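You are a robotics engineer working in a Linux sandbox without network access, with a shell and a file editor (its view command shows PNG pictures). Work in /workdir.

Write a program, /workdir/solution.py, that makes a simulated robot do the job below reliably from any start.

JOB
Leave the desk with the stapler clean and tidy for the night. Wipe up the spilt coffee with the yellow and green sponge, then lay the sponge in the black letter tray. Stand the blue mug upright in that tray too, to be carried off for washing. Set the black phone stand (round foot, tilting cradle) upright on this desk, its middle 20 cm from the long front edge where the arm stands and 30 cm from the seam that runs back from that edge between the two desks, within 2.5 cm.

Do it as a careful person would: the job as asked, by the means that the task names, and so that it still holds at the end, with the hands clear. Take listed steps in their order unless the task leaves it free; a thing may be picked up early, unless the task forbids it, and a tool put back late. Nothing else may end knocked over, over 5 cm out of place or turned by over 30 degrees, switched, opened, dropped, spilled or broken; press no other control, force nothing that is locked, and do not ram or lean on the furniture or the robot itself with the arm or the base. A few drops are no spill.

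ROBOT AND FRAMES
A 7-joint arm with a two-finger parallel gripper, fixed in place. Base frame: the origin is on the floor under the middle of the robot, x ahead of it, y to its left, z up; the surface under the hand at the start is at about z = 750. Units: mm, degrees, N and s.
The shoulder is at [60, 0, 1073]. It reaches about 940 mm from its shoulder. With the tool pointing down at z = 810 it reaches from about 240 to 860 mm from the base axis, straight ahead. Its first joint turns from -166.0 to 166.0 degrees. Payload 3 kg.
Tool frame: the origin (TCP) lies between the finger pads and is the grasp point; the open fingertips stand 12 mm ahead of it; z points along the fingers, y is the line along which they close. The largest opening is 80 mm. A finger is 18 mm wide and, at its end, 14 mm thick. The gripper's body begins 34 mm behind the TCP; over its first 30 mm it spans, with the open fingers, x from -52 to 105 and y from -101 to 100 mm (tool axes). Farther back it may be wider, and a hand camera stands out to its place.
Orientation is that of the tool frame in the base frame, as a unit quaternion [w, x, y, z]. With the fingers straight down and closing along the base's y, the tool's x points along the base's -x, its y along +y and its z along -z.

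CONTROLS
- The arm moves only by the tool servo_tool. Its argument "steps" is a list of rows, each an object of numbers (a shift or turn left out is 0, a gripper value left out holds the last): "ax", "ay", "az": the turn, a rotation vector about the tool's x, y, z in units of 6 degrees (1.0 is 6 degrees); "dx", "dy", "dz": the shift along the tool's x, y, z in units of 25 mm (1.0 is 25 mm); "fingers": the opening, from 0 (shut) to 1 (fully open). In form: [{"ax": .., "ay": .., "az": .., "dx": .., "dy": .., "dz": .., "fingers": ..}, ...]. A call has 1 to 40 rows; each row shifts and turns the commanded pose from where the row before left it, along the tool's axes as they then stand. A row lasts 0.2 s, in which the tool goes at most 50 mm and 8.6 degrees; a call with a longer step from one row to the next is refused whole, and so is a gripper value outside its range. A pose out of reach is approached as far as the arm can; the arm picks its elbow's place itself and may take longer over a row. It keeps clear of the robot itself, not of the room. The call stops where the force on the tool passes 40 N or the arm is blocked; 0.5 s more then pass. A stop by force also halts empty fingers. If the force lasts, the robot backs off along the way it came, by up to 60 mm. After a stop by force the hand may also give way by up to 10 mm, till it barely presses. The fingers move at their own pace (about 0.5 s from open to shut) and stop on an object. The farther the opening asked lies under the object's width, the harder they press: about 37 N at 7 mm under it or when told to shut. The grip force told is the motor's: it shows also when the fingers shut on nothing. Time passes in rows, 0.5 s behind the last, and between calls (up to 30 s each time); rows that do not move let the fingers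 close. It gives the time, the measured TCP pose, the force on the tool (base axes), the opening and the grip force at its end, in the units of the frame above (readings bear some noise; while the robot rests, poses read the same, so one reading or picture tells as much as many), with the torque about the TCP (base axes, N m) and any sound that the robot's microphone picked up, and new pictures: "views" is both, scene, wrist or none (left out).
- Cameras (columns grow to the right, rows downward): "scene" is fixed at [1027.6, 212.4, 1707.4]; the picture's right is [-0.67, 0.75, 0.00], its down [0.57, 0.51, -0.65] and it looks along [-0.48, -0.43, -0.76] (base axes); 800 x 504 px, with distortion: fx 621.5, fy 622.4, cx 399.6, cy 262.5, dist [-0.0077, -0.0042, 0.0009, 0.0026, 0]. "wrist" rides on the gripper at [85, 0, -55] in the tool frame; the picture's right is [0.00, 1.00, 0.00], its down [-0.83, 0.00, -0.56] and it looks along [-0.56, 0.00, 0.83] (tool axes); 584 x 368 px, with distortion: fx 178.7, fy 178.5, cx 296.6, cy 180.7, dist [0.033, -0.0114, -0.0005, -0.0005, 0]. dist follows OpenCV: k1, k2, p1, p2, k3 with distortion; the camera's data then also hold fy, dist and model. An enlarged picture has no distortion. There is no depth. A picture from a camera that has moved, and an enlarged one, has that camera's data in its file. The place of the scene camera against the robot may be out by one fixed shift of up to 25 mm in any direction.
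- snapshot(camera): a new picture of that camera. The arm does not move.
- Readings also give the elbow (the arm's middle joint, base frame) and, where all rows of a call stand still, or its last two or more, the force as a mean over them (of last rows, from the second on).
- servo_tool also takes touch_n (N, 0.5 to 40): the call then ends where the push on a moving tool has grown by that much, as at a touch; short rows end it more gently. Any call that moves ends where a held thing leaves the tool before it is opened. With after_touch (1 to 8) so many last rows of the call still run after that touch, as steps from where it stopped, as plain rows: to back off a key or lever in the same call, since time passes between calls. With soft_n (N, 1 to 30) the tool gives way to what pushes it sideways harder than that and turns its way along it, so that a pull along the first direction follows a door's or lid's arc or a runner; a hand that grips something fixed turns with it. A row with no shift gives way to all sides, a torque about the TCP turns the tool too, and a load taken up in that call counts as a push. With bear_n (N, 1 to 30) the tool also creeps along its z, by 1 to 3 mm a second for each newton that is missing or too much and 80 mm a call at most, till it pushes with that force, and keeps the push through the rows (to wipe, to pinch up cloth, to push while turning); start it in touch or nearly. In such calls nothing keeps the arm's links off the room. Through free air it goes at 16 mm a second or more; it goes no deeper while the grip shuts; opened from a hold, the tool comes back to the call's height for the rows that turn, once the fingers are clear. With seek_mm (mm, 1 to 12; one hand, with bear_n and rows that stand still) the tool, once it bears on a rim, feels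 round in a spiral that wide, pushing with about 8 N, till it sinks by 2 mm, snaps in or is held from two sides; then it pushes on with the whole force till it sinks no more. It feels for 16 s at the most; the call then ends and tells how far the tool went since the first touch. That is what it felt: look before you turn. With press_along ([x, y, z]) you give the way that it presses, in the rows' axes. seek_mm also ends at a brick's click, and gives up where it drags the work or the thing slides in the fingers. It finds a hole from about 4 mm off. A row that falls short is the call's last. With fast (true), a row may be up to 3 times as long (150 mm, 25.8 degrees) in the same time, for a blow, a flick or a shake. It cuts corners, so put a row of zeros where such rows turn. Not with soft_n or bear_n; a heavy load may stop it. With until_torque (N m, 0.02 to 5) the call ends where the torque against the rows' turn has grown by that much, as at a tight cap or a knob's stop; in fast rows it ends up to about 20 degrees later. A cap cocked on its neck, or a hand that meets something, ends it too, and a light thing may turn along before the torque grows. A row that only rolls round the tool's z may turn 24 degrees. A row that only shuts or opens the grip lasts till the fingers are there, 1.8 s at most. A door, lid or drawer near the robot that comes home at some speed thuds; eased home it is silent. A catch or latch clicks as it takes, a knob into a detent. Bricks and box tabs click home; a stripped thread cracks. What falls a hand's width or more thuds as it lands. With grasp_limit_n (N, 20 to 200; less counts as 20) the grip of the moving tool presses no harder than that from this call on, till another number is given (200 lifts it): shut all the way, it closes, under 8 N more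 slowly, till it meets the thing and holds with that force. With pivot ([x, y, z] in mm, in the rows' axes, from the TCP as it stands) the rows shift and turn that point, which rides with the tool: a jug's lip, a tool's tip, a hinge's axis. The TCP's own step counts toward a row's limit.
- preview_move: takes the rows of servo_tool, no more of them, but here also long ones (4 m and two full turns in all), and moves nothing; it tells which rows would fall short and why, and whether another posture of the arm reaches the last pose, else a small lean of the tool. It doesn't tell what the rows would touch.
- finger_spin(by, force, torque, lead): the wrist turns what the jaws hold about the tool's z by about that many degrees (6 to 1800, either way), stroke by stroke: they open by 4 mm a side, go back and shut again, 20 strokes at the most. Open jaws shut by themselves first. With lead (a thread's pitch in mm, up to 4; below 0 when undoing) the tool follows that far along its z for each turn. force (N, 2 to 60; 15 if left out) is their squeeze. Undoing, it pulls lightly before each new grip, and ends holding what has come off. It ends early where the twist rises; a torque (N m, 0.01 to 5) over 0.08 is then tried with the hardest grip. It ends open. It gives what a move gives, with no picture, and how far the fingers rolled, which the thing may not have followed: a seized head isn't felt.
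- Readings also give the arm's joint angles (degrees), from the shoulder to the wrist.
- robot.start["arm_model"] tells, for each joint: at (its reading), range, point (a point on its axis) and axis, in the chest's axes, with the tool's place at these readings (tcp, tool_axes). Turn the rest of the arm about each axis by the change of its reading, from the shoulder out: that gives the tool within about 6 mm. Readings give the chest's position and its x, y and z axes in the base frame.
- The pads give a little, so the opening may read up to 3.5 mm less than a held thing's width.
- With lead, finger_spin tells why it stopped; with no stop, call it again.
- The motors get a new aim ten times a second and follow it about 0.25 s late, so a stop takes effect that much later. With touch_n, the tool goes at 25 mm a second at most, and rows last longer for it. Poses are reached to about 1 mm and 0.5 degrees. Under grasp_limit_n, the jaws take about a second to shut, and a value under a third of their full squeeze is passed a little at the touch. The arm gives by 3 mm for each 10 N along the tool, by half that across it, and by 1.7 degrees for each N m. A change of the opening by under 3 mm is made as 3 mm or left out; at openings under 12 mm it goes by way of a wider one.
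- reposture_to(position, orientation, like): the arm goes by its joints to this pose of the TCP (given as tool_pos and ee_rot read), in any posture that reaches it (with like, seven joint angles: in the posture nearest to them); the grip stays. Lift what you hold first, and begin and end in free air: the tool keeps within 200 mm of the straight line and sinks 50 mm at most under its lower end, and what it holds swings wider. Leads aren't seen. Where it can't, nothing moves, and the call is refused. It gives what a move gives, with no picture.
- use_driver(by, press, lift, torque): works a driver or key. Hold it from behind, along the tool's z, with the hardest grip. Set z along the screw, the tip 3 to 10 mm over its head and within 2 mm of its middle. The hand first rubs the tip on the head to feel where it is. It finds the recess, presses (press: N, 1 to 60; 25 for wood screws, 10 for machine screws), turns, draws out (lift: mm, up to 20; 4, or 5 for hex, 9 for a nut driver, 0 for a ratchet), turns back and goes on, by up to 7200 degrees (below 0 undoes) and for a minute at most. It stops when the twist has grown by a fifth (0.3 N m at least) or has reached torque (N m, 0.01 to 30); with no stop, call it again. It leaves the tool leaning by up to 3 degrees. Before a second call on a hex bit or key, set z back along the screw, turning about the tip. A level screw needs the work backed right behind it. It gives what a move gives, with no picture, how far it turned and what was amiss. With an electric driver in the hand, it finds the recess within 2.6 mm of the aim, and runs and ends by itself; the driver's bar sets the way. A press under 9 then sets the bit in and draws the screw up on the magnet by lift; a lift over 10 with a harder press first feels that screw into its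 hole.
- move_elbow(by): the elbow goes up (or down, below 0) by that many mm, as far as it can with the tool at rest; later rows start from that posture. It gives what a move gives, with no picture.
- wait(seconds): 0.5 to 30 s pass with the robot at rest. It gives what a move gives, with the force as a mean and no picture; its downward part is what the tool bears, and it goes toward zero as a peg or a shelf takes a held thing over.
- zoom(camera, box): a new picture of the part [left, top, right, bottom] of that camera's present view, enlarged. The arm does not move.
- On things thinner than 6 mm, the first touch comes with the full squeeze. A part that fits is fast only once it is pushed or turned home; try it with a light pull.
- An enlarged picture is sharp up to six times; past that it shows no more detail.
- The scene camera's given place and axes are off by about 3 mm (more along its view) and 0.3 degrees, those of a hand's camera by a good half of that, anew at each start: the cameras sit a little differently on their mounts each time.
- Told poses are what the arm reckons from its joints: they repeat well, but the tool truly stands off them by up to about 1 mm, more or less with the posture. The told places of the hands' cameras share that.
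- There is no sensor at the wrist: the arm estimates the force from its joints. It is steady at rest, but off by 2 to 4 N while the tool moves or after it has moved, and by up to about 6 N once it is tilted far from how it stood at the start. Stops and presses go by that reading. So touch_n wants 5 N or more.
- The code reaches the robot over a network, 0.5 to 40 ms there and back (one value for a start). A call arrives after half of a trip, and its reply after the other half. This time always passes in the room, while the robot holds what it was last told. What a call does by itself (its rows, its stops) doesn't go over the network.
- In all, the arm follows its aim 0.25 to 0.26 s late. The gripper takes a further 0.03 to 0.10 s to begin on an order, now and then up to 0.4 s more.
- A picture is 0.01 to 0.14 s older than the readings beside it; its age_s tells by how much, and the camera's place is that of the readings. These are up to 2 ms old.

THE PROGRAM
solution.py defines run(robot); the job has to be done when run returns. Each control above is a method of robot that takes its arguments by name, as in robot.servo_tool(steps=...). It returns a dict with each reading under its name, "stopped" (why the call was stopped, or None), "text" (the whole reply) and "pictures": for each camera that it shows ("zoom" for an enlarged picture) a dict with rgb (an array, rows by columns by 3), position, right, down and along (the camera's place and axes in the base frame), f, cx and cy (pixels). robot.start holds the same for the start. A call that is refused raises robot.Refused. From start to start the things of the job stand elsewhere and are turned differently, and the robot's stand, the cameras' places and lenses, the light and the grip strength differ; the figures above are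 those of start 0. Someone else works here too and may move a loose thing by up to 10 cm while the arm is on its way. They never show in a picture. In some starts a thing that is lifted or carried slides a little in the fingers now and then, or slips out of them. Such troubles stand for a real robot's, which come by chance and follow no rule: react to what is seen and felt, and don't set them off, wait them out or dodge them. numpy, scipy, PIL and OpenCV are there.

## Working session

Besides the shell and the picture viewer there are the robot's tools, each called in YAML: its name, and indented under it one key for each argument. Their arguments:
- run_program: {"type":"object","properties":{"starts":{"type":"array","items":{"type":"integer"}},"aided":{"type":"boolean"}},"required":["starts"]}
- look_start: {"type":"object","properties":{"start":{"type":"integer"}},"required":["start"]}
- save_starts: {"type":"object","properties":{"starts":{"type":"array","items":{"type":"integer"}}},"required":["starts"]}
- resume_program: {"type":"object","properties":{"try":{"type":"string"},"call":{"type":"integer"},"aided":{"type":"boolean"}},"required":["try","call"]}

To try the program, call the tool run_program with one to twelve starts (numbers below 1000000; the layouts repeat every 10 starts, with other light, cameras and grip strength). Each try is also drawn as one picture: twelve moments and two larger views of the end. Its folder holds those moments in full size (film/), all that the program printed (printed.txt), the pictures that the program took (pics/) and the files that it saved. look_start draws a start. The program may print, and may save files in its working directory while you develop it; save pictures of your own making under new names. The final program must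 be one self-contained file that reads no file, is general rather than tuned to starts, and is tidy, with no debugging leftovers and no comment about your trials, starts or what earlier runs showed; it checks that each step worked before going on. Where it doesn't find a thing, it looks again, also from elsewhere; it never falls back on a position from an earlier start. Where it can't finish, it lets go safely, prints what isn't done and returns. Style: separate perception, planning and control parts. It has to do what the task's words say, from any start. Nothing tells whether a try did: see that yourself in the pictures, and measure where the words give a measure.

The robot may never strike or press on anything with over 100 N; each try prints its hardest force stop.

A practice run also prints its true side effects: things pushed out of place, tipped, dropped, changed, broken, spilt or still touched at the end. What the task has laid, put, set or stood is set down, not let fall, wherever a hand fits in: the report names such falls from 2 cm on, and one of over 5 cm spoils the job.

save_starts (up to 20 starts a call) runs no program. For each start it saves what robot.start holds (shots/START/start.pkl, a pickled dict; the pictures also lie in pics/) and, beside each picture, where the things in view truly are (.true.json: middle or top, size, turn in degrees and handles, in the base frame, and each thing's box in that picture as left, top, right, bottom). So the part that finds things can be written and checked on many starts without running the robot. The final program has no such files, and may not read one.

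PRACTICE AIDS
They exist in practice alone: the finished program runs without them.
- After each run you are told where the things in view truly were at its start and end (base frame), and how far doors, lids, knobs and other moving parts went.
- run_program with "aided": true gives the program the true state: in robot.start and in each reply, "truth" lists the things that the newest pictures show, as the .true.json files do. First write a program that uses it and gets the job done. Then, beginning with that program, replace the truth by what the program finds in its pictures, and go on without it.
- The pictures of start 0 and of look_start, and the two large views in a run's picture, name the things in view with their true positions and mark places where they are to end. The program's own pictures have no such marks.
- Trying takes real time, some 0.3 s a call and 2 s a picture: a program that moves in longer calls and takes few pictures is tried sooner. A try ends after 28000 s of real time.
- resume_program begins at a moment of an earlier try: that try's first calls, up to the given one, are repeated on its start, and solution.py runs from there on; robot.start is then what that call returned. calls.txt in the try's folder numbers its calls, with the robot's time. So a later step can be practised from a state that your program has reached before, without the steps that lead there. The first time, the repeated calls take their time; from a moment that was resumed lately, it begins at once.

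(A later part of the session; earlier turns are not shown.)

```bash
cd /workdir; ls; ls dev dev/src; wc -l dev/src/*; cat dev/build.sh; cat dev/src/10_geometry.py
```

```text
dev
pics
runs
shots
solution.py
start0
dev:
base.py
build.sh
c1.py
c2.py
c3.py
devwrap.py
e1.py
e2.py
e3.py
e4.py
e5.py
e6.py
ed.py
fit_stand.py
fit_stapler.py
h1.py
k1.py
k2.py
lib.py
m1.py
m2.py
m_scene0.png
m_scene1.png
m_scene2.png
m_wrist0.png
m_wrist1.png
m_wrist2.png
mont.py
o1.txt
o2.txt
offs.pkl
s1.py
s2.py
s3.py
sol.py
sp.py
src
src_v1
stand.pkl
t.png
t1.py
t2.png
t2.py
t3.py
t4.py
t5.py
t6.py
t7.py
t8.py
t9.py
tile.py
v1.py
v2.py
v3.py
v4.py
v5.py
v6.py
v7.py
viz.py
vs.py

dev/src:
10_geometry.py
20_perception.py
30_planning.py
40_control.py
50_job.py
  220 dev/src/10_geometry.py
  445 dev/src/20_perception.py
  374 dev/src/30_planning.py
  138 dev/src/40_control.py
  373 dev/src/50_job.py
 1550 total
#!/bin/bash
cd /workdir/dev
if [ "$1" = final ]; then cat src/*.py > ../solution.py; else cat src/*.py devwrap.py > ../solution.py; fi
python -c "import ast;ast.parse(open('../solution.py').read())"; python -m pyflakes ../solution.py 2>/dev/null | head; wc -l ../solution.py
"""Tidy the desk: wipe up the coffee, put the sponge and the mug in the letter tray, and
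set the phone stand at its place.

The file has five parts: geometry and shapes, perception (pictures to poses), planning
(poses to grasps, places and paths), control (paths to robot calls) and the job itself.
Lengths are in mm and angles in degrees. A pose is a 4 x 4 matrix in the base frame.
"""
import contextlib
import copy
import functools
import itertools
from collections import namedtuple

import cv2
import numpy as np
from scipy.spatial import ConvexHull, cKDTree
from scipy.spatial.transform import Rotation

DESK_Z = 750.0
DESK_LENGTH = 1200.0
GOAL_FROM_EDGE = 200.0
GOAL_FROM_SEAM = 300.0
GOAL_TOLERANCE = 25.0


class Setback(Exception):
    """A step went wrong in a way that another try may mend."""


# ======================================================================================
# Geometry and shapes
# ======================================================================================

UP = np.array([0.0, 0.0, 1.0])


def wrap(angle, low=-180.0):
    return (angle - low) % 360.0 + low


def heading(vector):
    """Direction of a vector seen from above."""
    return np.degrees(np.arctan2(vector[..., 1], vector[..., 0]))


def direction(angle):
    """Level unit vector with this heading."""
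    a = np.radians(angle)
    return np.stack([np.cos(a), np.sin(a), np.zeros_like(a)], -1)


def shift(x, y, z):
    """Pose of a pure shift. Like turn(), it takes arrays and gives a stack of poses."""
    offset = np.stack(np.broadcast_arrays(x, y, z), -1)
    pose = np.tile(np.eye(4), offset.shape[:-1] + (1, 1))
    pose[..., :3, 3] = offset
    return pose


def turn(axis, angle):
    """Pose of a pure turn about the axis 'x', 'y' or 'z'."""
    a = np.radians(angle)
    i, j = {"x": (1, 2), "y": (2, 0), "z": (0, 1)}[axis]
    pose = np.tile(np.eye(4), np.shape(a) + (1, 1))
    pose[..., i, i] = pose[..., j, j] = np.cos(a)
    pose[..., j, i] = np.sin(a)
    pose[..., i, j] = -np.sin(a)
    return pose


def standing(x, y, z, yaw):
    """Pose of an upright thing."""
    return shift(x, y, z) @ turn("z", yaw)


def moved(pose, offset):
    """The pose, shifted along the base axes."""
    pose = pose.copy()
    pose[..., :3, 3] += offset
    return pose


def place(pose):
    return pose[..., :3, 3]


def yaw_of(pose):
    return heading(pose[..., :3, 0])


def lean_of(pose):
    """Angle between a thing's own up and the true up."""
    return np.degrees(np.arccos(np.clip(pose[..., 2, 2], -1.0, 1.0)))


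def apply(pose, points):
    """Points of the pose's frame, in the base frame."""
    return points @ np.swapaxes(pose[..., :3, :3], -1, -2) + pose[..., None, :3, 3]


def inverse(pose):
    return np.linalg.inv(pose)


def distance(a, b):
    """Level distance between two poses."""
    return np.linalg.norm(place(a)[..., :2] - place(b)[..., :2], axis=-1)


def angle_between(a, b):
    return np.degrees(Rotation.from_matrix(a[:3, :3].T @ b[:3, :3]).magnitude())


def tool_pose(point, yaw, tilt):
    """Hand at a point with its camera looking toward the heading yaw. The fingers point
    down, swung toward that heading by tilt, and close along a level line."""
    point = np.asarray(point, float)
    return (standing(point[..., 0], point[..., 1], point[..., 2], yaw)
            @ turn("y", 180.0 - np.asarray(tilt, float)))


def combinations(*ranges):
    """Every combination of the ranges' values, as one flat array for each range."""
    return [grid.ravel().astype(float) for grid in np.meshgrid(*ranges, indexing="ij")]


def block(xs, ys, zs):
    """Corners of a box."""
    return np.array(list(itertools.product(xs, ys, zs)), float)


def ring(radius, z, count=28):
    return radius * direction(np.arange(count) * 360.0 / count) + z * UP


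def rounded_outline(half_x, half_y, radius, z):
    angles = (np.arange(24) + 0.5) * 15.0
    rays = direction(angles)
    return np.sign(rays) * [half_x - radius, half_y - radius, 0.0] + radius * rays + z * UP


def surface_points(parts, spacing):
    """Points spread over the surfaces of convex parts."""
    points = []
    for corners in parts:
        for a, b, c in corners[ConvexHull(corners).simplices]:
            count = int(np.linalg.norm([b - a, c - a, c - b], axis=1).max() / spacing) + 1
            i, j = np.array(np.triu_indices(count + 1))[..., None] / count
            points.append(a + (b - a) * i + (c - a) * (j - i))
    points = np.vstack(list(parts) + points)
    return points[np.unique(np.round(points / spacing), axis=0, return_index=True)[1]]


# A shape is a list of convex parts, each given by its corners. Things have their origin
# in the middle of their underside.

SPONGE_LENGTH, SPONGE_WIDTH, SPONGE_HEIGHT = 92.0, 63.0, 32.5
SPONGE = [np.vstack([rounded_outline(SPONGE_LENGTH / 2, SPONGE_WIDTH / 2, 8.0, z) for z in (0.0, SPONGE_HEIGHT)])]

MUG_RADIUS, MUG_HEIGHT, MUG_HANDLE_REACH = 38.0, 95.0, 77.0
MUG_HANDLE_LINE = [(38, 74), (50, 80), (64, 74), (72, 60), (70, 45), (63, 33), (52, 22), (38, 16)]
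MUG = [np.vstack([ring(MUG_RADIUS - 2.0, 0.0), ring(MUG_RADIUS, 4.0), ring(MUG_RADIUS, MUG_HEIGHT - 1.0)])]
MUG += [np.vstack([block((x - 2.5, x + 2.5), (-5.5, 5.5), (z - 2.5, z + 2.5)) for x, z in ends])
        for ends in zip(MUG_HANDLE_LINE, MUG_HANDLE_LINE[1:])]
MUG_MOUTH = ring(MUG_RADIUS - 0.5, MUG_HEIGHT)

STAND_RADIUS, STAND_HEIGHT, STAND_PLATE_Y = 29.0, 62.5, 8.0
STAND = [np.vstack([ring(STAND_RADIUS, 0.0), ring(STAND_RADIUS, 4.0), ring(15.0, 11.0)]),   # foot
         np.vstack([ring(7.0, 5.0, 8), ring(7.0, 22.0, 8)]),                               # neck
         block((-23.5, 23.5), (4.0, 11.8), (21.0, STAND_HEIGHT)),                          # back plate
         block((-23.5, 23.5), (-12.5, 11.8), (21.0, 26.0)),                                # shelf
         block((-23.5, 23.5), (-12.5, -8.9), (21.0, 33.5)),                                # lip
         block((22.0, 26.2), (7.5, 15.3), (25.5, 55.5)),                                   # side jaws
         block((-26.2, -22.0), (7.5, 15.3), (25.5, 55.5))]

TRAY_HALF_X, TRAY_HALF_Y, TRAY_HEIGHT, TRAY_WALL, TRAY_FLOOR = 123.0, 169.0, 64.0, 4.0, 4.0
TRAY = [block((-TRAY_HALF_X, TRAY_HALF_X), (-TRAY_HALF_Y, TRAY_HALF_Y), (0.0, 8.0)),
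        block((-TRAY_HALF_X, TRAY_HALF_X), (TRAY_HALF_Y - TRAY_WALL, TRAY_HALF_Y), (0.0, TRAY_HEIGHT))]
TRAY += [block((side * (TRAY_HALF_X - TRAY_WALL), side * TRAY_HALF_X), (-TRAY_HALF_Y, TRAY_HALF_Y), (0.0, TRAY_HEIGHT))
         for side in (-1, 1)]
TRAY += [block((side * 99.0, side * TRAY_HALF_X), (-TRAY_HALF_Y, TRAY_WALL - TRAY_HALF_Y), (0.0, TRAY_HEIGHT))
         for side in (-1, 1)]

Kind = namedtuple("Kind", "name parts holes points tint radius height turns")
KINDS = {kind.name: kind for kind in (
    Kind("sponge", SPONGE, [], surface_points(SPONGE, 6.0), "green or yellow", 54.0, SPONGE_HEIGHT, 180.0),
    Kind("mug", MUG, [MUG_MOUTH], surface_points(MUG, 6.0), "blue", MUG_HANDLE_REACH, MUG_HEIGHT, 360.0),
    Kind("phone stand", STAND, [], surface_points(STAND, 4.0), "black", 32.0, STAND_HEIGHT, 360.0),
    Kind("tray", TRAY, [], surface_points(TRAY[1:], 5.0), "black", 210.0, TRAY_HEIGHT, 360.0))}

PARTITION_HEIGHT = 228.0
PARTITION_BEFORE_SEAM = 6.0
CHAIRS_FROM_EDGE, CHAIRS_TOP = 90.0, 900.0

SHOULDER = np.array([60.0, 0.0, 1073.0])
UPPER_ARM, FOREARM, FOREARM_CRANK, WRIST_OFFSET, WRIST_TO_TCP = 326.6, 392.8, 12.1, 88.0, 207.0
CAMERA_AT = np.array([85.0, 0.0, -55.0])
CAMERA_SLANT = 34.2
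CAMERA = shift(*CAMERA_AT) @ turn("y", -CAMERA_SLANT) @ turn("z", 90.0)
PAD_MIDDLE = np.array([1.8, 4.0, 1.0])   # of a finger pad's outline, from the pad's face
FULL_OPENING = 80.0

# The hand, in the tool frame.
PALM = np.vstack([block((-19.0, 19.0), (-101.0, 101.0), (-34.0,)), block((-30.0, 30.0), (-103.0, 103.0), (-100.0,))])
HAND = [PALM,
        block((-52.0, -31.0), (-17.0, 17.0), (-81.0, -43.0)),                                         # plug
        apply(CAMERA, block((-12.5, 12.5), (-12.5, 12.5), (-24.0, 0.0))),
        apply(shift(90.0, 0.0, -66.0) @ turn("y", -24.0), block((-70.0, 0.0), (-5.0, 5.0), (-5.0, 5.0)))]  # stalk
WRIST = [block((-32.0, 32.0), (-105.0, 105.0), (-130.0, -100.0)),
         np.vstack([ring(52.0, z, 12) for z in (-260.0, -105.0)])]
HAND_POINTS = np.vstack([surface_points(HAND, 9.0), surface_points(WRIST, 25.0)])


def fingers(opening):
    half, parts = opening / 2, []
    for side in (-1, 1):
        parts.append(block((-9.5, 9.5), (side * half, side * (half + 14.5)), (-9.0, 12.0)))
        parts.append(np.vstack([block((-9.5, 9.5), (side * (half + 2.0), side * (half + 16.0)), (-9.0,)),
                                block((-11.0, 11.0), (side * (half + 8.0), side * (half + 28.0)), (-34.0,))]))
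    return parts
```

```bash
cd /workdir; cat dev/src/20_perception.py
```

```text
# ======================================================================================
# Perception
# ======================================================================================

def ramp(value, zero, one):
    return np.clip((value - zero) / (one - zero), 0.0, 1.0).astype(np.float32)


def blur(image, sigma):
    return cv2.GaussianBlur(image, (0, 0), sigma)


def disc(size):
    return cv2.getStructuringElement(cv2.MORPH_ELLIPSE, (size, size))


class View:
    """A picture freed of lens distortion and colour cast, with its camera.

    hidden lists convex parts (base frame) that stand between the camera and the desk. offset
    is how far the camera sits from its given place, along its own axes."""

    def __init__(self, picture, hidden=(), offset=(0.0, 0.0, 0.0)):
        self.axes = np.array([picture[name] for name in ("right", "down", "along")], float).T
        self.position = np.array(picture["position"], float) + self.axes @ offset
        self.focal = np.array([picture["f"], picture.get("fy") or picture["f"]], float)
        self.centre = np.array([picture["cx"], picture["cy"]], float)
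        rgb = np.asarray(picture["rgb"], np.float32)
        self.size = np.array(rgb.shape[1::-1])
        self.valid = np.ones(rgb.shape[:2], np.float32)
        if picture.get("dist") is not None:
            lens = np.vstack([np.column_stack([np.diag(self.focal), self.centre]), UP])
            rgb, self.valid = (cv2.undistort(image, lens, np.array(picture["dist"], float))
                               for image in (rgb, self.valid))
        self.valid = cv2.erode(((self.valid > 0.99) & (self.silhouette(hidden) == 0)).astype(np.float32), disc(9))
        self.grey = rgb.mean(2)
        seen = self.grey[self.valid > 0] if self.valid.any() else self.grey
        self.black, self.white = np.percentile(seen, (0.3, 80.0))
        neutral = (self.grey > 0.6 * self.white) & (rgb.max(2) < 250.0)
        cast = np.median(rgb[neutral] / self.grey[neutral][:, None], 0) if neutral.any() else 1.0
        self.colour = blur(rgb, 0.8) / cast
        self._evidence = {}

    def project(self, points):
        local = (points - self.position) @ self.axes
        return local[..., :2] / np.maximum(local[..., 2:], 1e-3) * self.focal + self.centre

    def on_level(self, pixels, z):
        """Where the rays of these pixels meet the level z."""
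        plane = (np.asarray(pixels, float) - self.centre) / self.focal
        rays = plane @ self.axes[:, :2].T + self.axes[:, 2]
        return self.position + rays * (z - self.position[2]) / np.minimum(rays[..., 2:], -1e-3)

    def sample(self, image, grid):
        """The image's values at a two-dimensional array of points; zero outside it."""
        pixels = np.clip(self.project(grid), -9.0, 9999.0).astype(np.float32)
        return cv2.remap(image, pixels, None, cv2.INTER_LINEAR)

    def outline(self, corners, near=8.0):
        """Pixels round a convex part, cut off where it passes behind the camera."""
        depth = (corners - self.position) @ self.axes[:, 2] - near
        ahead = depth > 0
        if not ahead.all():
            share = depth[ahead, None] / (depth[ahead, None] - depth[~ahead])
            cuts = corners[ahead, None] + (corners[~ahead] - corners[ahead, None]) * share[..., None]
            corners = np.vstack([corners[ahead], cuts.reshape(-1, 3)])
        return self.project(corners)

    def silhouette(self, parts, holes=(), corner=(0, 0), size=None, scale=1.0):
        """Mask of the parts less the holes, in a scaled window of the picture."""
        mask = np.zeros((self.size if size is None else size)[::-1], np.uint8)
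        for value, group in ((1, parts), (0, holes)):
            for corners in group:
                pixels = (self.outline(corners) - corner + 0.5) * scale - 0.5
                if len(pixels):
                    cv2.fillConvexPoly(mask, cv2.convexHull(np.round(pixels * 16).astype(np.int32)), value, shift=4)
        return mask

    def without(self, points=(), parts=(), radius=4.0):
        """This view less what the convex parts cover, and balls round the points."""
        view = copy.copy(self)
        view.valid, view._evidence = self.valid * (1 - cv2.dilate(self.silhouette(parts), disc(9))), {}
        points = np.reshape(points, (-1, 3))
        depths = (points - self.position) @ self.axes[:, 2]
        pixels, sizes = self.project(points), radius * self.focal[0] / np.maximum(depths, radius)
        shown = (depths > 0.0) & (np.abs(pixels - self.size / 2) < self.size / 2 + sizes[:, None]).all(1)
        for (x, y), size in zip(pixels[shown], sizes[shown]):
            cv2.circle(view.valid, (int(x), int(y)), int(size) + 1, 0.0, -1)
        return view

    def nearer(self, points, than):
        """Which of the points are nearer to the camera than another point."""
        return np.linalg.norm(points - self.position, axis=1) < np.linalg.norm(than - self.position)

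    def lightness(self):
        """Brightness from 0 for black to 1 for the desk's white."""
        return (blur(self.grey, 0.7) - self.black) / max(self.white - self.black, 1.0)

    def evidence(self, tint):
        """How surely each pixel has this tint, from 0 to 1."""
        if tint not in self._evidence:
            self._evidence[tint] = TINTS[tint](self) * self.valid
        return self._evidence[tint]

    def excess(self, more, less):
        """Logarithm of the ratio of two colour channels, damped where it is too dark to tell."""
        floor = 0.1 * self.white
        return np.log((self.colour[..., "rgb".index(more)] + floor) / (self.colour[..., "rgb".index(less)] + floor))


def blue(view):
    return ramp(view.excess("b", "r"), 0.18, 0.38) * ramp(view.excess("g", "r"), -0.02, 0.06)


def green_or_yellow(view):
    green = ramp(view.excess("g", "r"), 0.12, 0.28) * ramp(view.excess("g", "b"), 0.04, 0.16)
    yellow = ramp(view.excess("g", "b"), 0.14, 0.30) * ramp(view.excess("r", "g"), 0.26, 0.18)
    return np.maximum(green, yellow)


def brown(view):
    return ramp(view.excess("r", "b"), 0.2, 0.45) * ramp(view.excess("r", "g"), 0.12, 0.24)


def black(view):
    coloured = np.maximum.reduce([tint(view) for tint in (blue, green_or_yellow, brown)])
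    return ramp(view.lightness(), 0.48, 0.22) * (1.0 - coloured)


TINTS = {"blue": blue, "green or yellow": green_or_yellow, "brown": brown, "black": black}


def camera_offset(views, tool, opening):
    """How far the hand's camera sits from where the views place it, measured on the finger pads,
    which alone are black in all of them; None if they do not stand out. tool is the last view's."""
    view = views[-1]
    dark = ramp(np.maximum.reduce([each.lightness() for each in views]), 0.55, 0.35)
    pixels = np.dstack(np.meshgrid(*map(np.arange, view.size))).astype(float)
    rows, sides = [], []
    for side in (-1, 1):
        pad = apply(tool, (PAD_MIDDLE + (0.0, opening / 2, 0.0))[None] * (1, side, 1))[0]
        middle = view.project(pad)
        for _ in range(4):
            weight = dark * (np.linalg.norm(pixels - middle, axis=-1) < 0.145 * view.focal[0])
            if not 0.026 < weight.sum() / view.focal.prod() < 0.046:
                return None
            middle = np.tensordot(weight, pixels) / weight.sum()
        on_ray = np.column_stack([np.eye(2), (view.centre - middle) / view.focal])
        rows.append(on_ray)
        sides.append(on_ray @ ((pad - view.position) @ view.axes))
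    return np.linalg.lstsq(np.vstack(rows), np.concatenate(sides), rcond=None)[0]


# ---- The desk --------------------------------------------------------------------------

class Desk:
    """The desk's frame has its origin where the seam meets the front edge. u runs from
    that edge toward the partition, v from the seam along the edge."""

    def __init__(self, corner, inward, along, depth):
        self.corner, self.inward, self.along, self.depth = corner, inward, along, depth
        self.yaw = heading(inward)

    def point(self, u, v, z=DESK_Z):
        u, v, z = (np.asarray(value, float)[..., None] for value in (u, v, z))
        return self.corner + u * self.inward + v * self.along + (z - DESK_Z) * UP

    def uv(self, points):
        return (points - self.corner) @ self.inward, (points - self.corner) @ self.along

    def holds(self, points, margin=0.0):
        u, v = self.uv(points)
        return (u > margin) & (u < self.depth - margin) & (v > margin) & (v < DESK_LENGTH - margin)


def level_grid(centre, half, step, z=DESK_Z):
    span = np.arange(-half, half + 1e-6, step)
    x, y = np.meshgrid(centre[0] + span, centre[1] + span, indexing="ij")
    return np.stack([x, y, np.full_like(x, z)], -1)


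def thin_lines(view):
    """How surely each pixel lies on a thin dark line across a light surface."""
    grey = blur(view.grey, 0.6)
    filled = cv2.morphologyEx(grey, cv2.MORPH_CLOSE, disc(7 if view.focal[0] < 400 else 11))
    return ramp((filled - grey) / (filled + 1.0), 0.04, 0.14) * (filled > 0.5 * view.white) * view.valid


def blend(views, images, grid):
    """Mean of the images at the grid's points, over the views that see each point."""
    seen = sum(view.sample(view.valid, grid) for view in views)
    return sum(view.sample(image, grid) for view, image in zip(views, images)) / np.maximum(seen, 1.0)


def line_votes(points, weights, angle, reach=1300):
    """Weight of the points on each line at right angles to a heading, in 2 mm bins."""
    bins = np.round((points @ direction(angle) + reach) / 2.0).astype(int)
    votes = np.bincount(np.clip(bins, 0, reach), weights, reach + 1)
    return np.convolve(votes, (0.5, 1.0, 0.5), "same"), np.arange(reach + 1) * 2.0 - reach


def find_desk(views, inside):
    """The desk's frame, from the seams and the front edge; inside is a point on the desk."""
    grid = level_grid((0.0, 0.0), 1200.0, 2.0)
    lines = [thin_lines(view) for view in views]
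    weight = blend(views, lines, grid)
    points, weights = grid[weight > 0.1], weight[weight > 0.1]
    if len(points) < 200:
        return None

    def crossing(angle):
        """The rear seam lies beyond the things; the side seam is square to it."""
        ahead, offsets = line_votes(points, weights, angle)
        ahead *= offsets > inside @ direction(angle)
        aside, _ = line_votes(points, weights, angle + 90.0)
        aside *= np.abs(offsets) < 550.0
        return ahead.max() * aside.max(), angle, offsets[ahead.argmax()], offsets[aside.argmax()]

    rough = max(crossing(angle) for angle in heading(inside) + np.arange(-85.0, 85.0, 0.5))
    strength, yaw, rear, side = max(crossing(rough[1] + step) for step in np.arange(-0.6, 0.61, 0.1))
    if strength < 60.0 ** 2:
        return None
    inward, left = direction(yaw), direction(yaw + 90.0)

    us = np.arange(rear - 900.0, rear - 300.0, 1.0)
    strip = (us[:, None, None] * inward + (side + np.arange(-900.0, 900.0, 3.0))[:, None] * left + DESK_Z * UP)
    on_seam = blend(views, lines, strip[:, 298:303]).max(1) > 0.15
    seam_start = np.argmax(np.cumsum((on_seam - 0.4)[::-1])[::-1])
    steps = []
    for view in views:
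        layer = blur(np.log(view.sample(view.grey, strip) + 0.15 * view.white), 1.5)
        seen = cv2.erode(view.sample(view.valid, strip), disc(9)) > 0.99
        steps.append(ramp(np.abs(np.gradient(layer, axis=0)), 0.003, 0.05) * seen)
    edge = np.mean(steps, 0).sum(1) * (np.abs(us - us[seam_start]) < 25.0)
    if edge.max() < 10.0:
        return None
    front = np.average(us, weights=np.maximum(edge - 0.7 * edge.max(), 0.0) * (np.abs(us - us[edge.argmax()]) < 8.0))
    along = left * np.sign(inside @ left - side)
    return Desk(front * inward + side * left + DESK_Z * UP, inward, along, rear - front)


def measure_depth(views, desk):
    """The rear seam's distance from the front edge, from close views."""
    us = desk.depth + np.arange(-14.0, 14.1, 0.5)
    strip = desk.point(*np.meshgrid(us, np.arange(0.0, DESK_LENGTH, 2.0), indexing="ij"))
    votes = blend(views, [thin_lines(view) for view in views], strip).sum(1)
    return np.average(us, weights=np.maximum(votes - 0.7 * votes.max(), 0.0)) if votes.max() > 30.0 else desk.depth


# ---- The things ------------------------------------------------------------------------

# match: how well the silhouette and the tint agree, from 0 to 1. seen: the share of the
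# silhouette that the views show. gain: by how much the match beats that of the first guess.
Sighting = namedtuple("Sighting", "pose match seen gain")


class Window:
    """The part of a view round a thing, for comparing its silhouette with the picture."""

    def __init__(self, view, kind, centre, slack):
        self.view, self.kind = view, kind
        half = kind.radius + slack
        pixels = view.outline(centre + block((-half, half), (-half, half), (-10.0, kind.height + 20.0)))
        pixels = np.clip(pixels, 0, view.size) if len(pixels) else np.zeros((1, 2))
        self.corner, end = pixels.min(0).astype(int), pixels.max(0).astype(int)
        self.empty = (end - self.corner).min() < 8
        if self.empty:
            return
        pixels_across = 2 * kind.radius * view.focal[0] / np.linalg.norm(centre - view.position)
        self.scale = min(150.0 / pixels_across, 3.0, 500.0 / (end - self.corner).max())
        method = cv2.INTER_AREA if self.scale < 1.0 else cv2.INTER_LINEAR
        self.evidence, self.valid = (
            cv2.resize(image[self.corner[1]:end[1], self.corner[0]:end[0]], None, None, self.scale, self.scale, method)
            for image in (view.evidence(kind.tint), view.valid))
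        self.weight = min(1.0, 1.0 / self.scale)

    def compare(self, pose):
        """Weighted areas: tint within the silhouette, tint just outside it, the seen part of
        the silhouette, and all of it."""
        mask = self.view.silhouette([apply(pose, part) for part in self.kind.parts],
                                    [apply(pose, hole) for hole in self.kind.holes],
                                    self.corner, self.evidence.shape[::-1], self.scale)
        x, y, w, h = cv2.boundingRect(mask)
        area = np.s_[max(y - 6, 0):y + h + 6, max(x - 6, 0):x + w + 6]
        mask, evidence = mask[area], self.evidence[area]
        within = float((evidence * mask).sum())
        around = float((evidence * cv2.dilate(mask, np.ones((11, 11), np.uint8))).sum()) - within
        return self.weight * np.array([within, around, (self.valid[area] * mask).sum(), mask.sum()])


def climb(score, start, steps, rounds=5):
    """Pattern search for the values with the highest score."""
    best, steps = np.array(start, float), np.array(steps, float)
    top = score(best)
    moves = np.vstack([np.eye(len(best)), -np.eye(len(best))])
    for _ in range(rounds):
        for _ in range(12):
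            before = top
            for move in moves:
                value = score(best + move * steps)
                if value > top:
                    top, best = value, best + move * steps
            if top == before:
                break
        steps /= 2.0
    return top, best


def fit(kind, views, make_pose, groups, steps, slack):
    """The pose, among those that make_pose gives, whose silhouettes match the views best.
    The search sets out from the two best guesses of each group."""
    centre = np.mean([place(make_pose(*group[0])) for group in groups], 0)
    windows = [window for window in (Window(view, kind, centre, slack) for view in views) if not window.empty]
    if not windows:
        return Sighting(make_pose(*groups[0][0]), 0.0, 0.0, 0.0)

    def areas(values):
        pose = make_pose(*values)
        return sum(window.compare(pose) for window in windows)

    def score(values):
        within, around, seen, whole = areas(values)
        return within / (seen + around + 0.1 * (whole - seen) + 1.0)

    rough = [climb(score, guess, steps, 2) for group in groups for guess in sorted(group, key=score)[-2:]]
    fine = [climb(score, values, np.array(steps) / 2.0) for _, values in sorted(rough, key=lambda found: found[0])[-3:]]
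    top, best = max(fine, key=lambda found: found[0])
    within, around, seen, whole = areas(best)
    return Sighting(make_pose(*best), within / max(seen + around, 1.0), seen / max(whole, 1.0), top - score(groups[0][0]))


def fit_standing(kind, views, spots, rest):
    """The thing near one of the spots and turned any way; rest is its pose at the origin."""
    def make_pose(x, y, yaw):
        return standing(x, y, 0.0, yaw) @ rest

    spots = np.atleast_2d(spots)[:, :2]
    yaws = np.arange(0.0, kind.turns, 20.0)
    steps = (4.0 + kind.radius / 15.0, 4.0 + kind.radius / 15.0, 10.0)
    first = fit(kind, views, make_pose, [[(x, y, yaw) for yaw in yaws] for x, y in spots], steps,
                50.0 + np.abs(spots - spots.mean(0)).max())
    x, y, _ = place(first.pose @ inverse(rest))
    return fit(kind, views, make_pose, [[(x, y, yaw)] for yaw in yaws], steps, 40.0)


def fit_near(kind, views, pose):
    """The thing on the same level as this pose, and only a little shifted or turned."""
    x, y, _ = place(pose)
    return fit(kind, views, lambda dx, dy, yaw: standing(x + dx, y + dy, 0.0, yaw) @ shift(-x, -y, 0.0) @ pose,
               [[(0.0, 0.0, 0.0)]], (4.0, 4.0, 6.0), 40.0)


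def has_moved(kind, view, pose, leeway):
    """Whether the view shows that the thing has left this pose. A leeway over 1 asks for plainer signs."""
    sighting = fit_near(kind, [view], pose)
    elsewhere = distance(sighting.pose, pose) > leeway * (7.0 + kind.radius / 30.0) and sighting.gain > 0.06
    return sighting.seen > 0.3 and (sighting.match < 0.5 / leeway or elsewhere)


def fit_held(kind, view, tool, hold):
    """The thing between the fingers, where it can slide along the pads and turn between them."""
    return fit(kind, [view], lambda x, z, angle: tool @ shift(x, 0.0, z) @ turn("y", angle) @ hold,
               [[(0.0, 0.0, 0.0)]], (2.0, 2.0, 3.0), 40.0)


def unobstructed(view, kind, pose, solids):
    """The view less the solids that hide the thing or, beside it, could pass for a black thing."""
    before = view.nearer(solids, place(pose) + kind.height / 2 * UP)
    view = view.without(solids[before])
    if kind.tint == "black":
        outline = view.silhouette([apply(pose, part) for part in kind.parts])
        view.valid = np.where(outline, view.valid, view.without(solids[~before]).valid)
    return view


def patches(views, tint, z, smallest):
    """Middles of the patches of a tint on the level z, with their areas; largest first."""
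    grid = level_grid((0.0, 0.0), 1200.0, 4.0, z)
    found = []
    for view in views:
        mask = (view.sample(view.evidence(tint), grid) > 0.5).astype(np.uint8)
        count, labels = cv2.connectedComponents(cv2.morphologyEx(mask, cv2.MORPH_CLOSE, disc(5)))
        found += [(16.0 * (labels == label).sum(), grid[labels == label].mean(0)) for label in range(1, count)]
    return [point for area, point in sorted(found, key=lambda patch: -patch[0]) if area > smallest]


def black_spots(views, area, radius, apart, z):
    """Middles of the discs of this radius that are black in the views, blackest first.
    area tells which points of the level z are to be searched."""
    step = max(2.0, radius / 20.0)
    grid = level_grid(np.mean([view.position for view in views], 0), 1000.0, step, z)
    dark = blend(views, [view.evidence("black") for view in views], grid) * area(grid)
    kernel = disc(int(2 * radius / step) | 1).astype(np.float32)
    cover = cv2.filter2D(dark.astype(np.float32), -1, kernel / kernel.sum())
    spots = []
    while cover.max() > 0.4 and len(spots) < 16:
        spots.append(grid[np.unravel_index(cover.argmax(), cover.shape)])
        cover[np.linalg.norm(grid - spots[-1], axis=-1) < apart] = 0.0
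    return spots


def find_spill(views, desk):
    """Points that cover the largest brown patch on the desk, or None."""
    grid = level_grid(desk.point(desk.depth / 2, DESK_LENGTH / 2), 660.0, 2.0)
    stain = blend(views, [view.evidence("brown") for view in views], grid) * desk.holds(grid)
    count, labels, stats, _ = cv2.connectedComponentsWithStats(
        cv2.morphologyEx((stain > 0.3).astype(np.uint8), cv2.MORPH_CLOSE, disc(15)))
    if count < 2 or stats[1:, cv2.CC_STAT_AREA].max() * 4.0 < 500.0:
        return None
    return grid[labels == 1 + stats[1:, cv2.CC_STAT_AREA].argmax()]


def coffee_left(view, spill):
    """How much browner than the desk round it the worst part of the spill's place still is,
    and which share of that place the view shows."""
    grid = level_grid(spill.mean(0), 100.0, 2.0)
    away = cKDTree(spill).query(grid)[0]
    bare = view.valid * (1.0 - np.maximum.reduce([view.evidence(tint) for tint in ("blue", "green or yellow", "black")]))
    seen = view.sample(cv2.erode(bare, disc(5)), grid) > 0.7
    on, beside = seen & (away < 6.0), seen & (away > 12.0) & (away < 40.0)
    if not on.any() or not beside.any():
        return 0.0, 0.0
    brownness = view.sample(view.excess("r", "b"), grid)
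    brownness = blur((brownness - np.median(brownness[beside])) * seen, 2.0)
    return float(brownness[on].max()), on.sum() / (away < 6.0).sum()


def raised_points(views, centre, half=170.0):
    """Points on whatever rises from the desk round centre, by matching the views level by level."""
    details = []
    for view in views:
        level = np.log(view.grey + 0.1 * view.white) * view.valid
        fine, coarse = (blur(level, sigma) / np.maximum(blur(view.valid, sigma), 1e-3) for sigma in (2.0, 6.0))
        details.append(np.tanh((fine - coarse) / 0.03) * view.valid)
    heights = np.arange(-4.0, 100.0, 2.0)
    agreement = []
    for height in heights:
        grid = level_grid(centre, half, 1.5, DESK_Z + height)
        layers = np.array([view.sample(detail, grid) for view, detail in zip(views, details)])
        agreement.append(blur(layers.mean(0) ** 2, 3.5) / (blur((layers ** 2).mean(0), 3.5) + 0.018))
    grid[..., 2] = DESK_Z + heights[np.argmax(agreement, 0)]
    sure = (np.max(agreement, 0) > 0.72) & (grid[..., 2] > DESK_Z + 8.0)
    return grid[cv2.morphologyEx(sure.astype(np.uint8), cv2.MORPH_OPEN, disc(3)) > 0]
```

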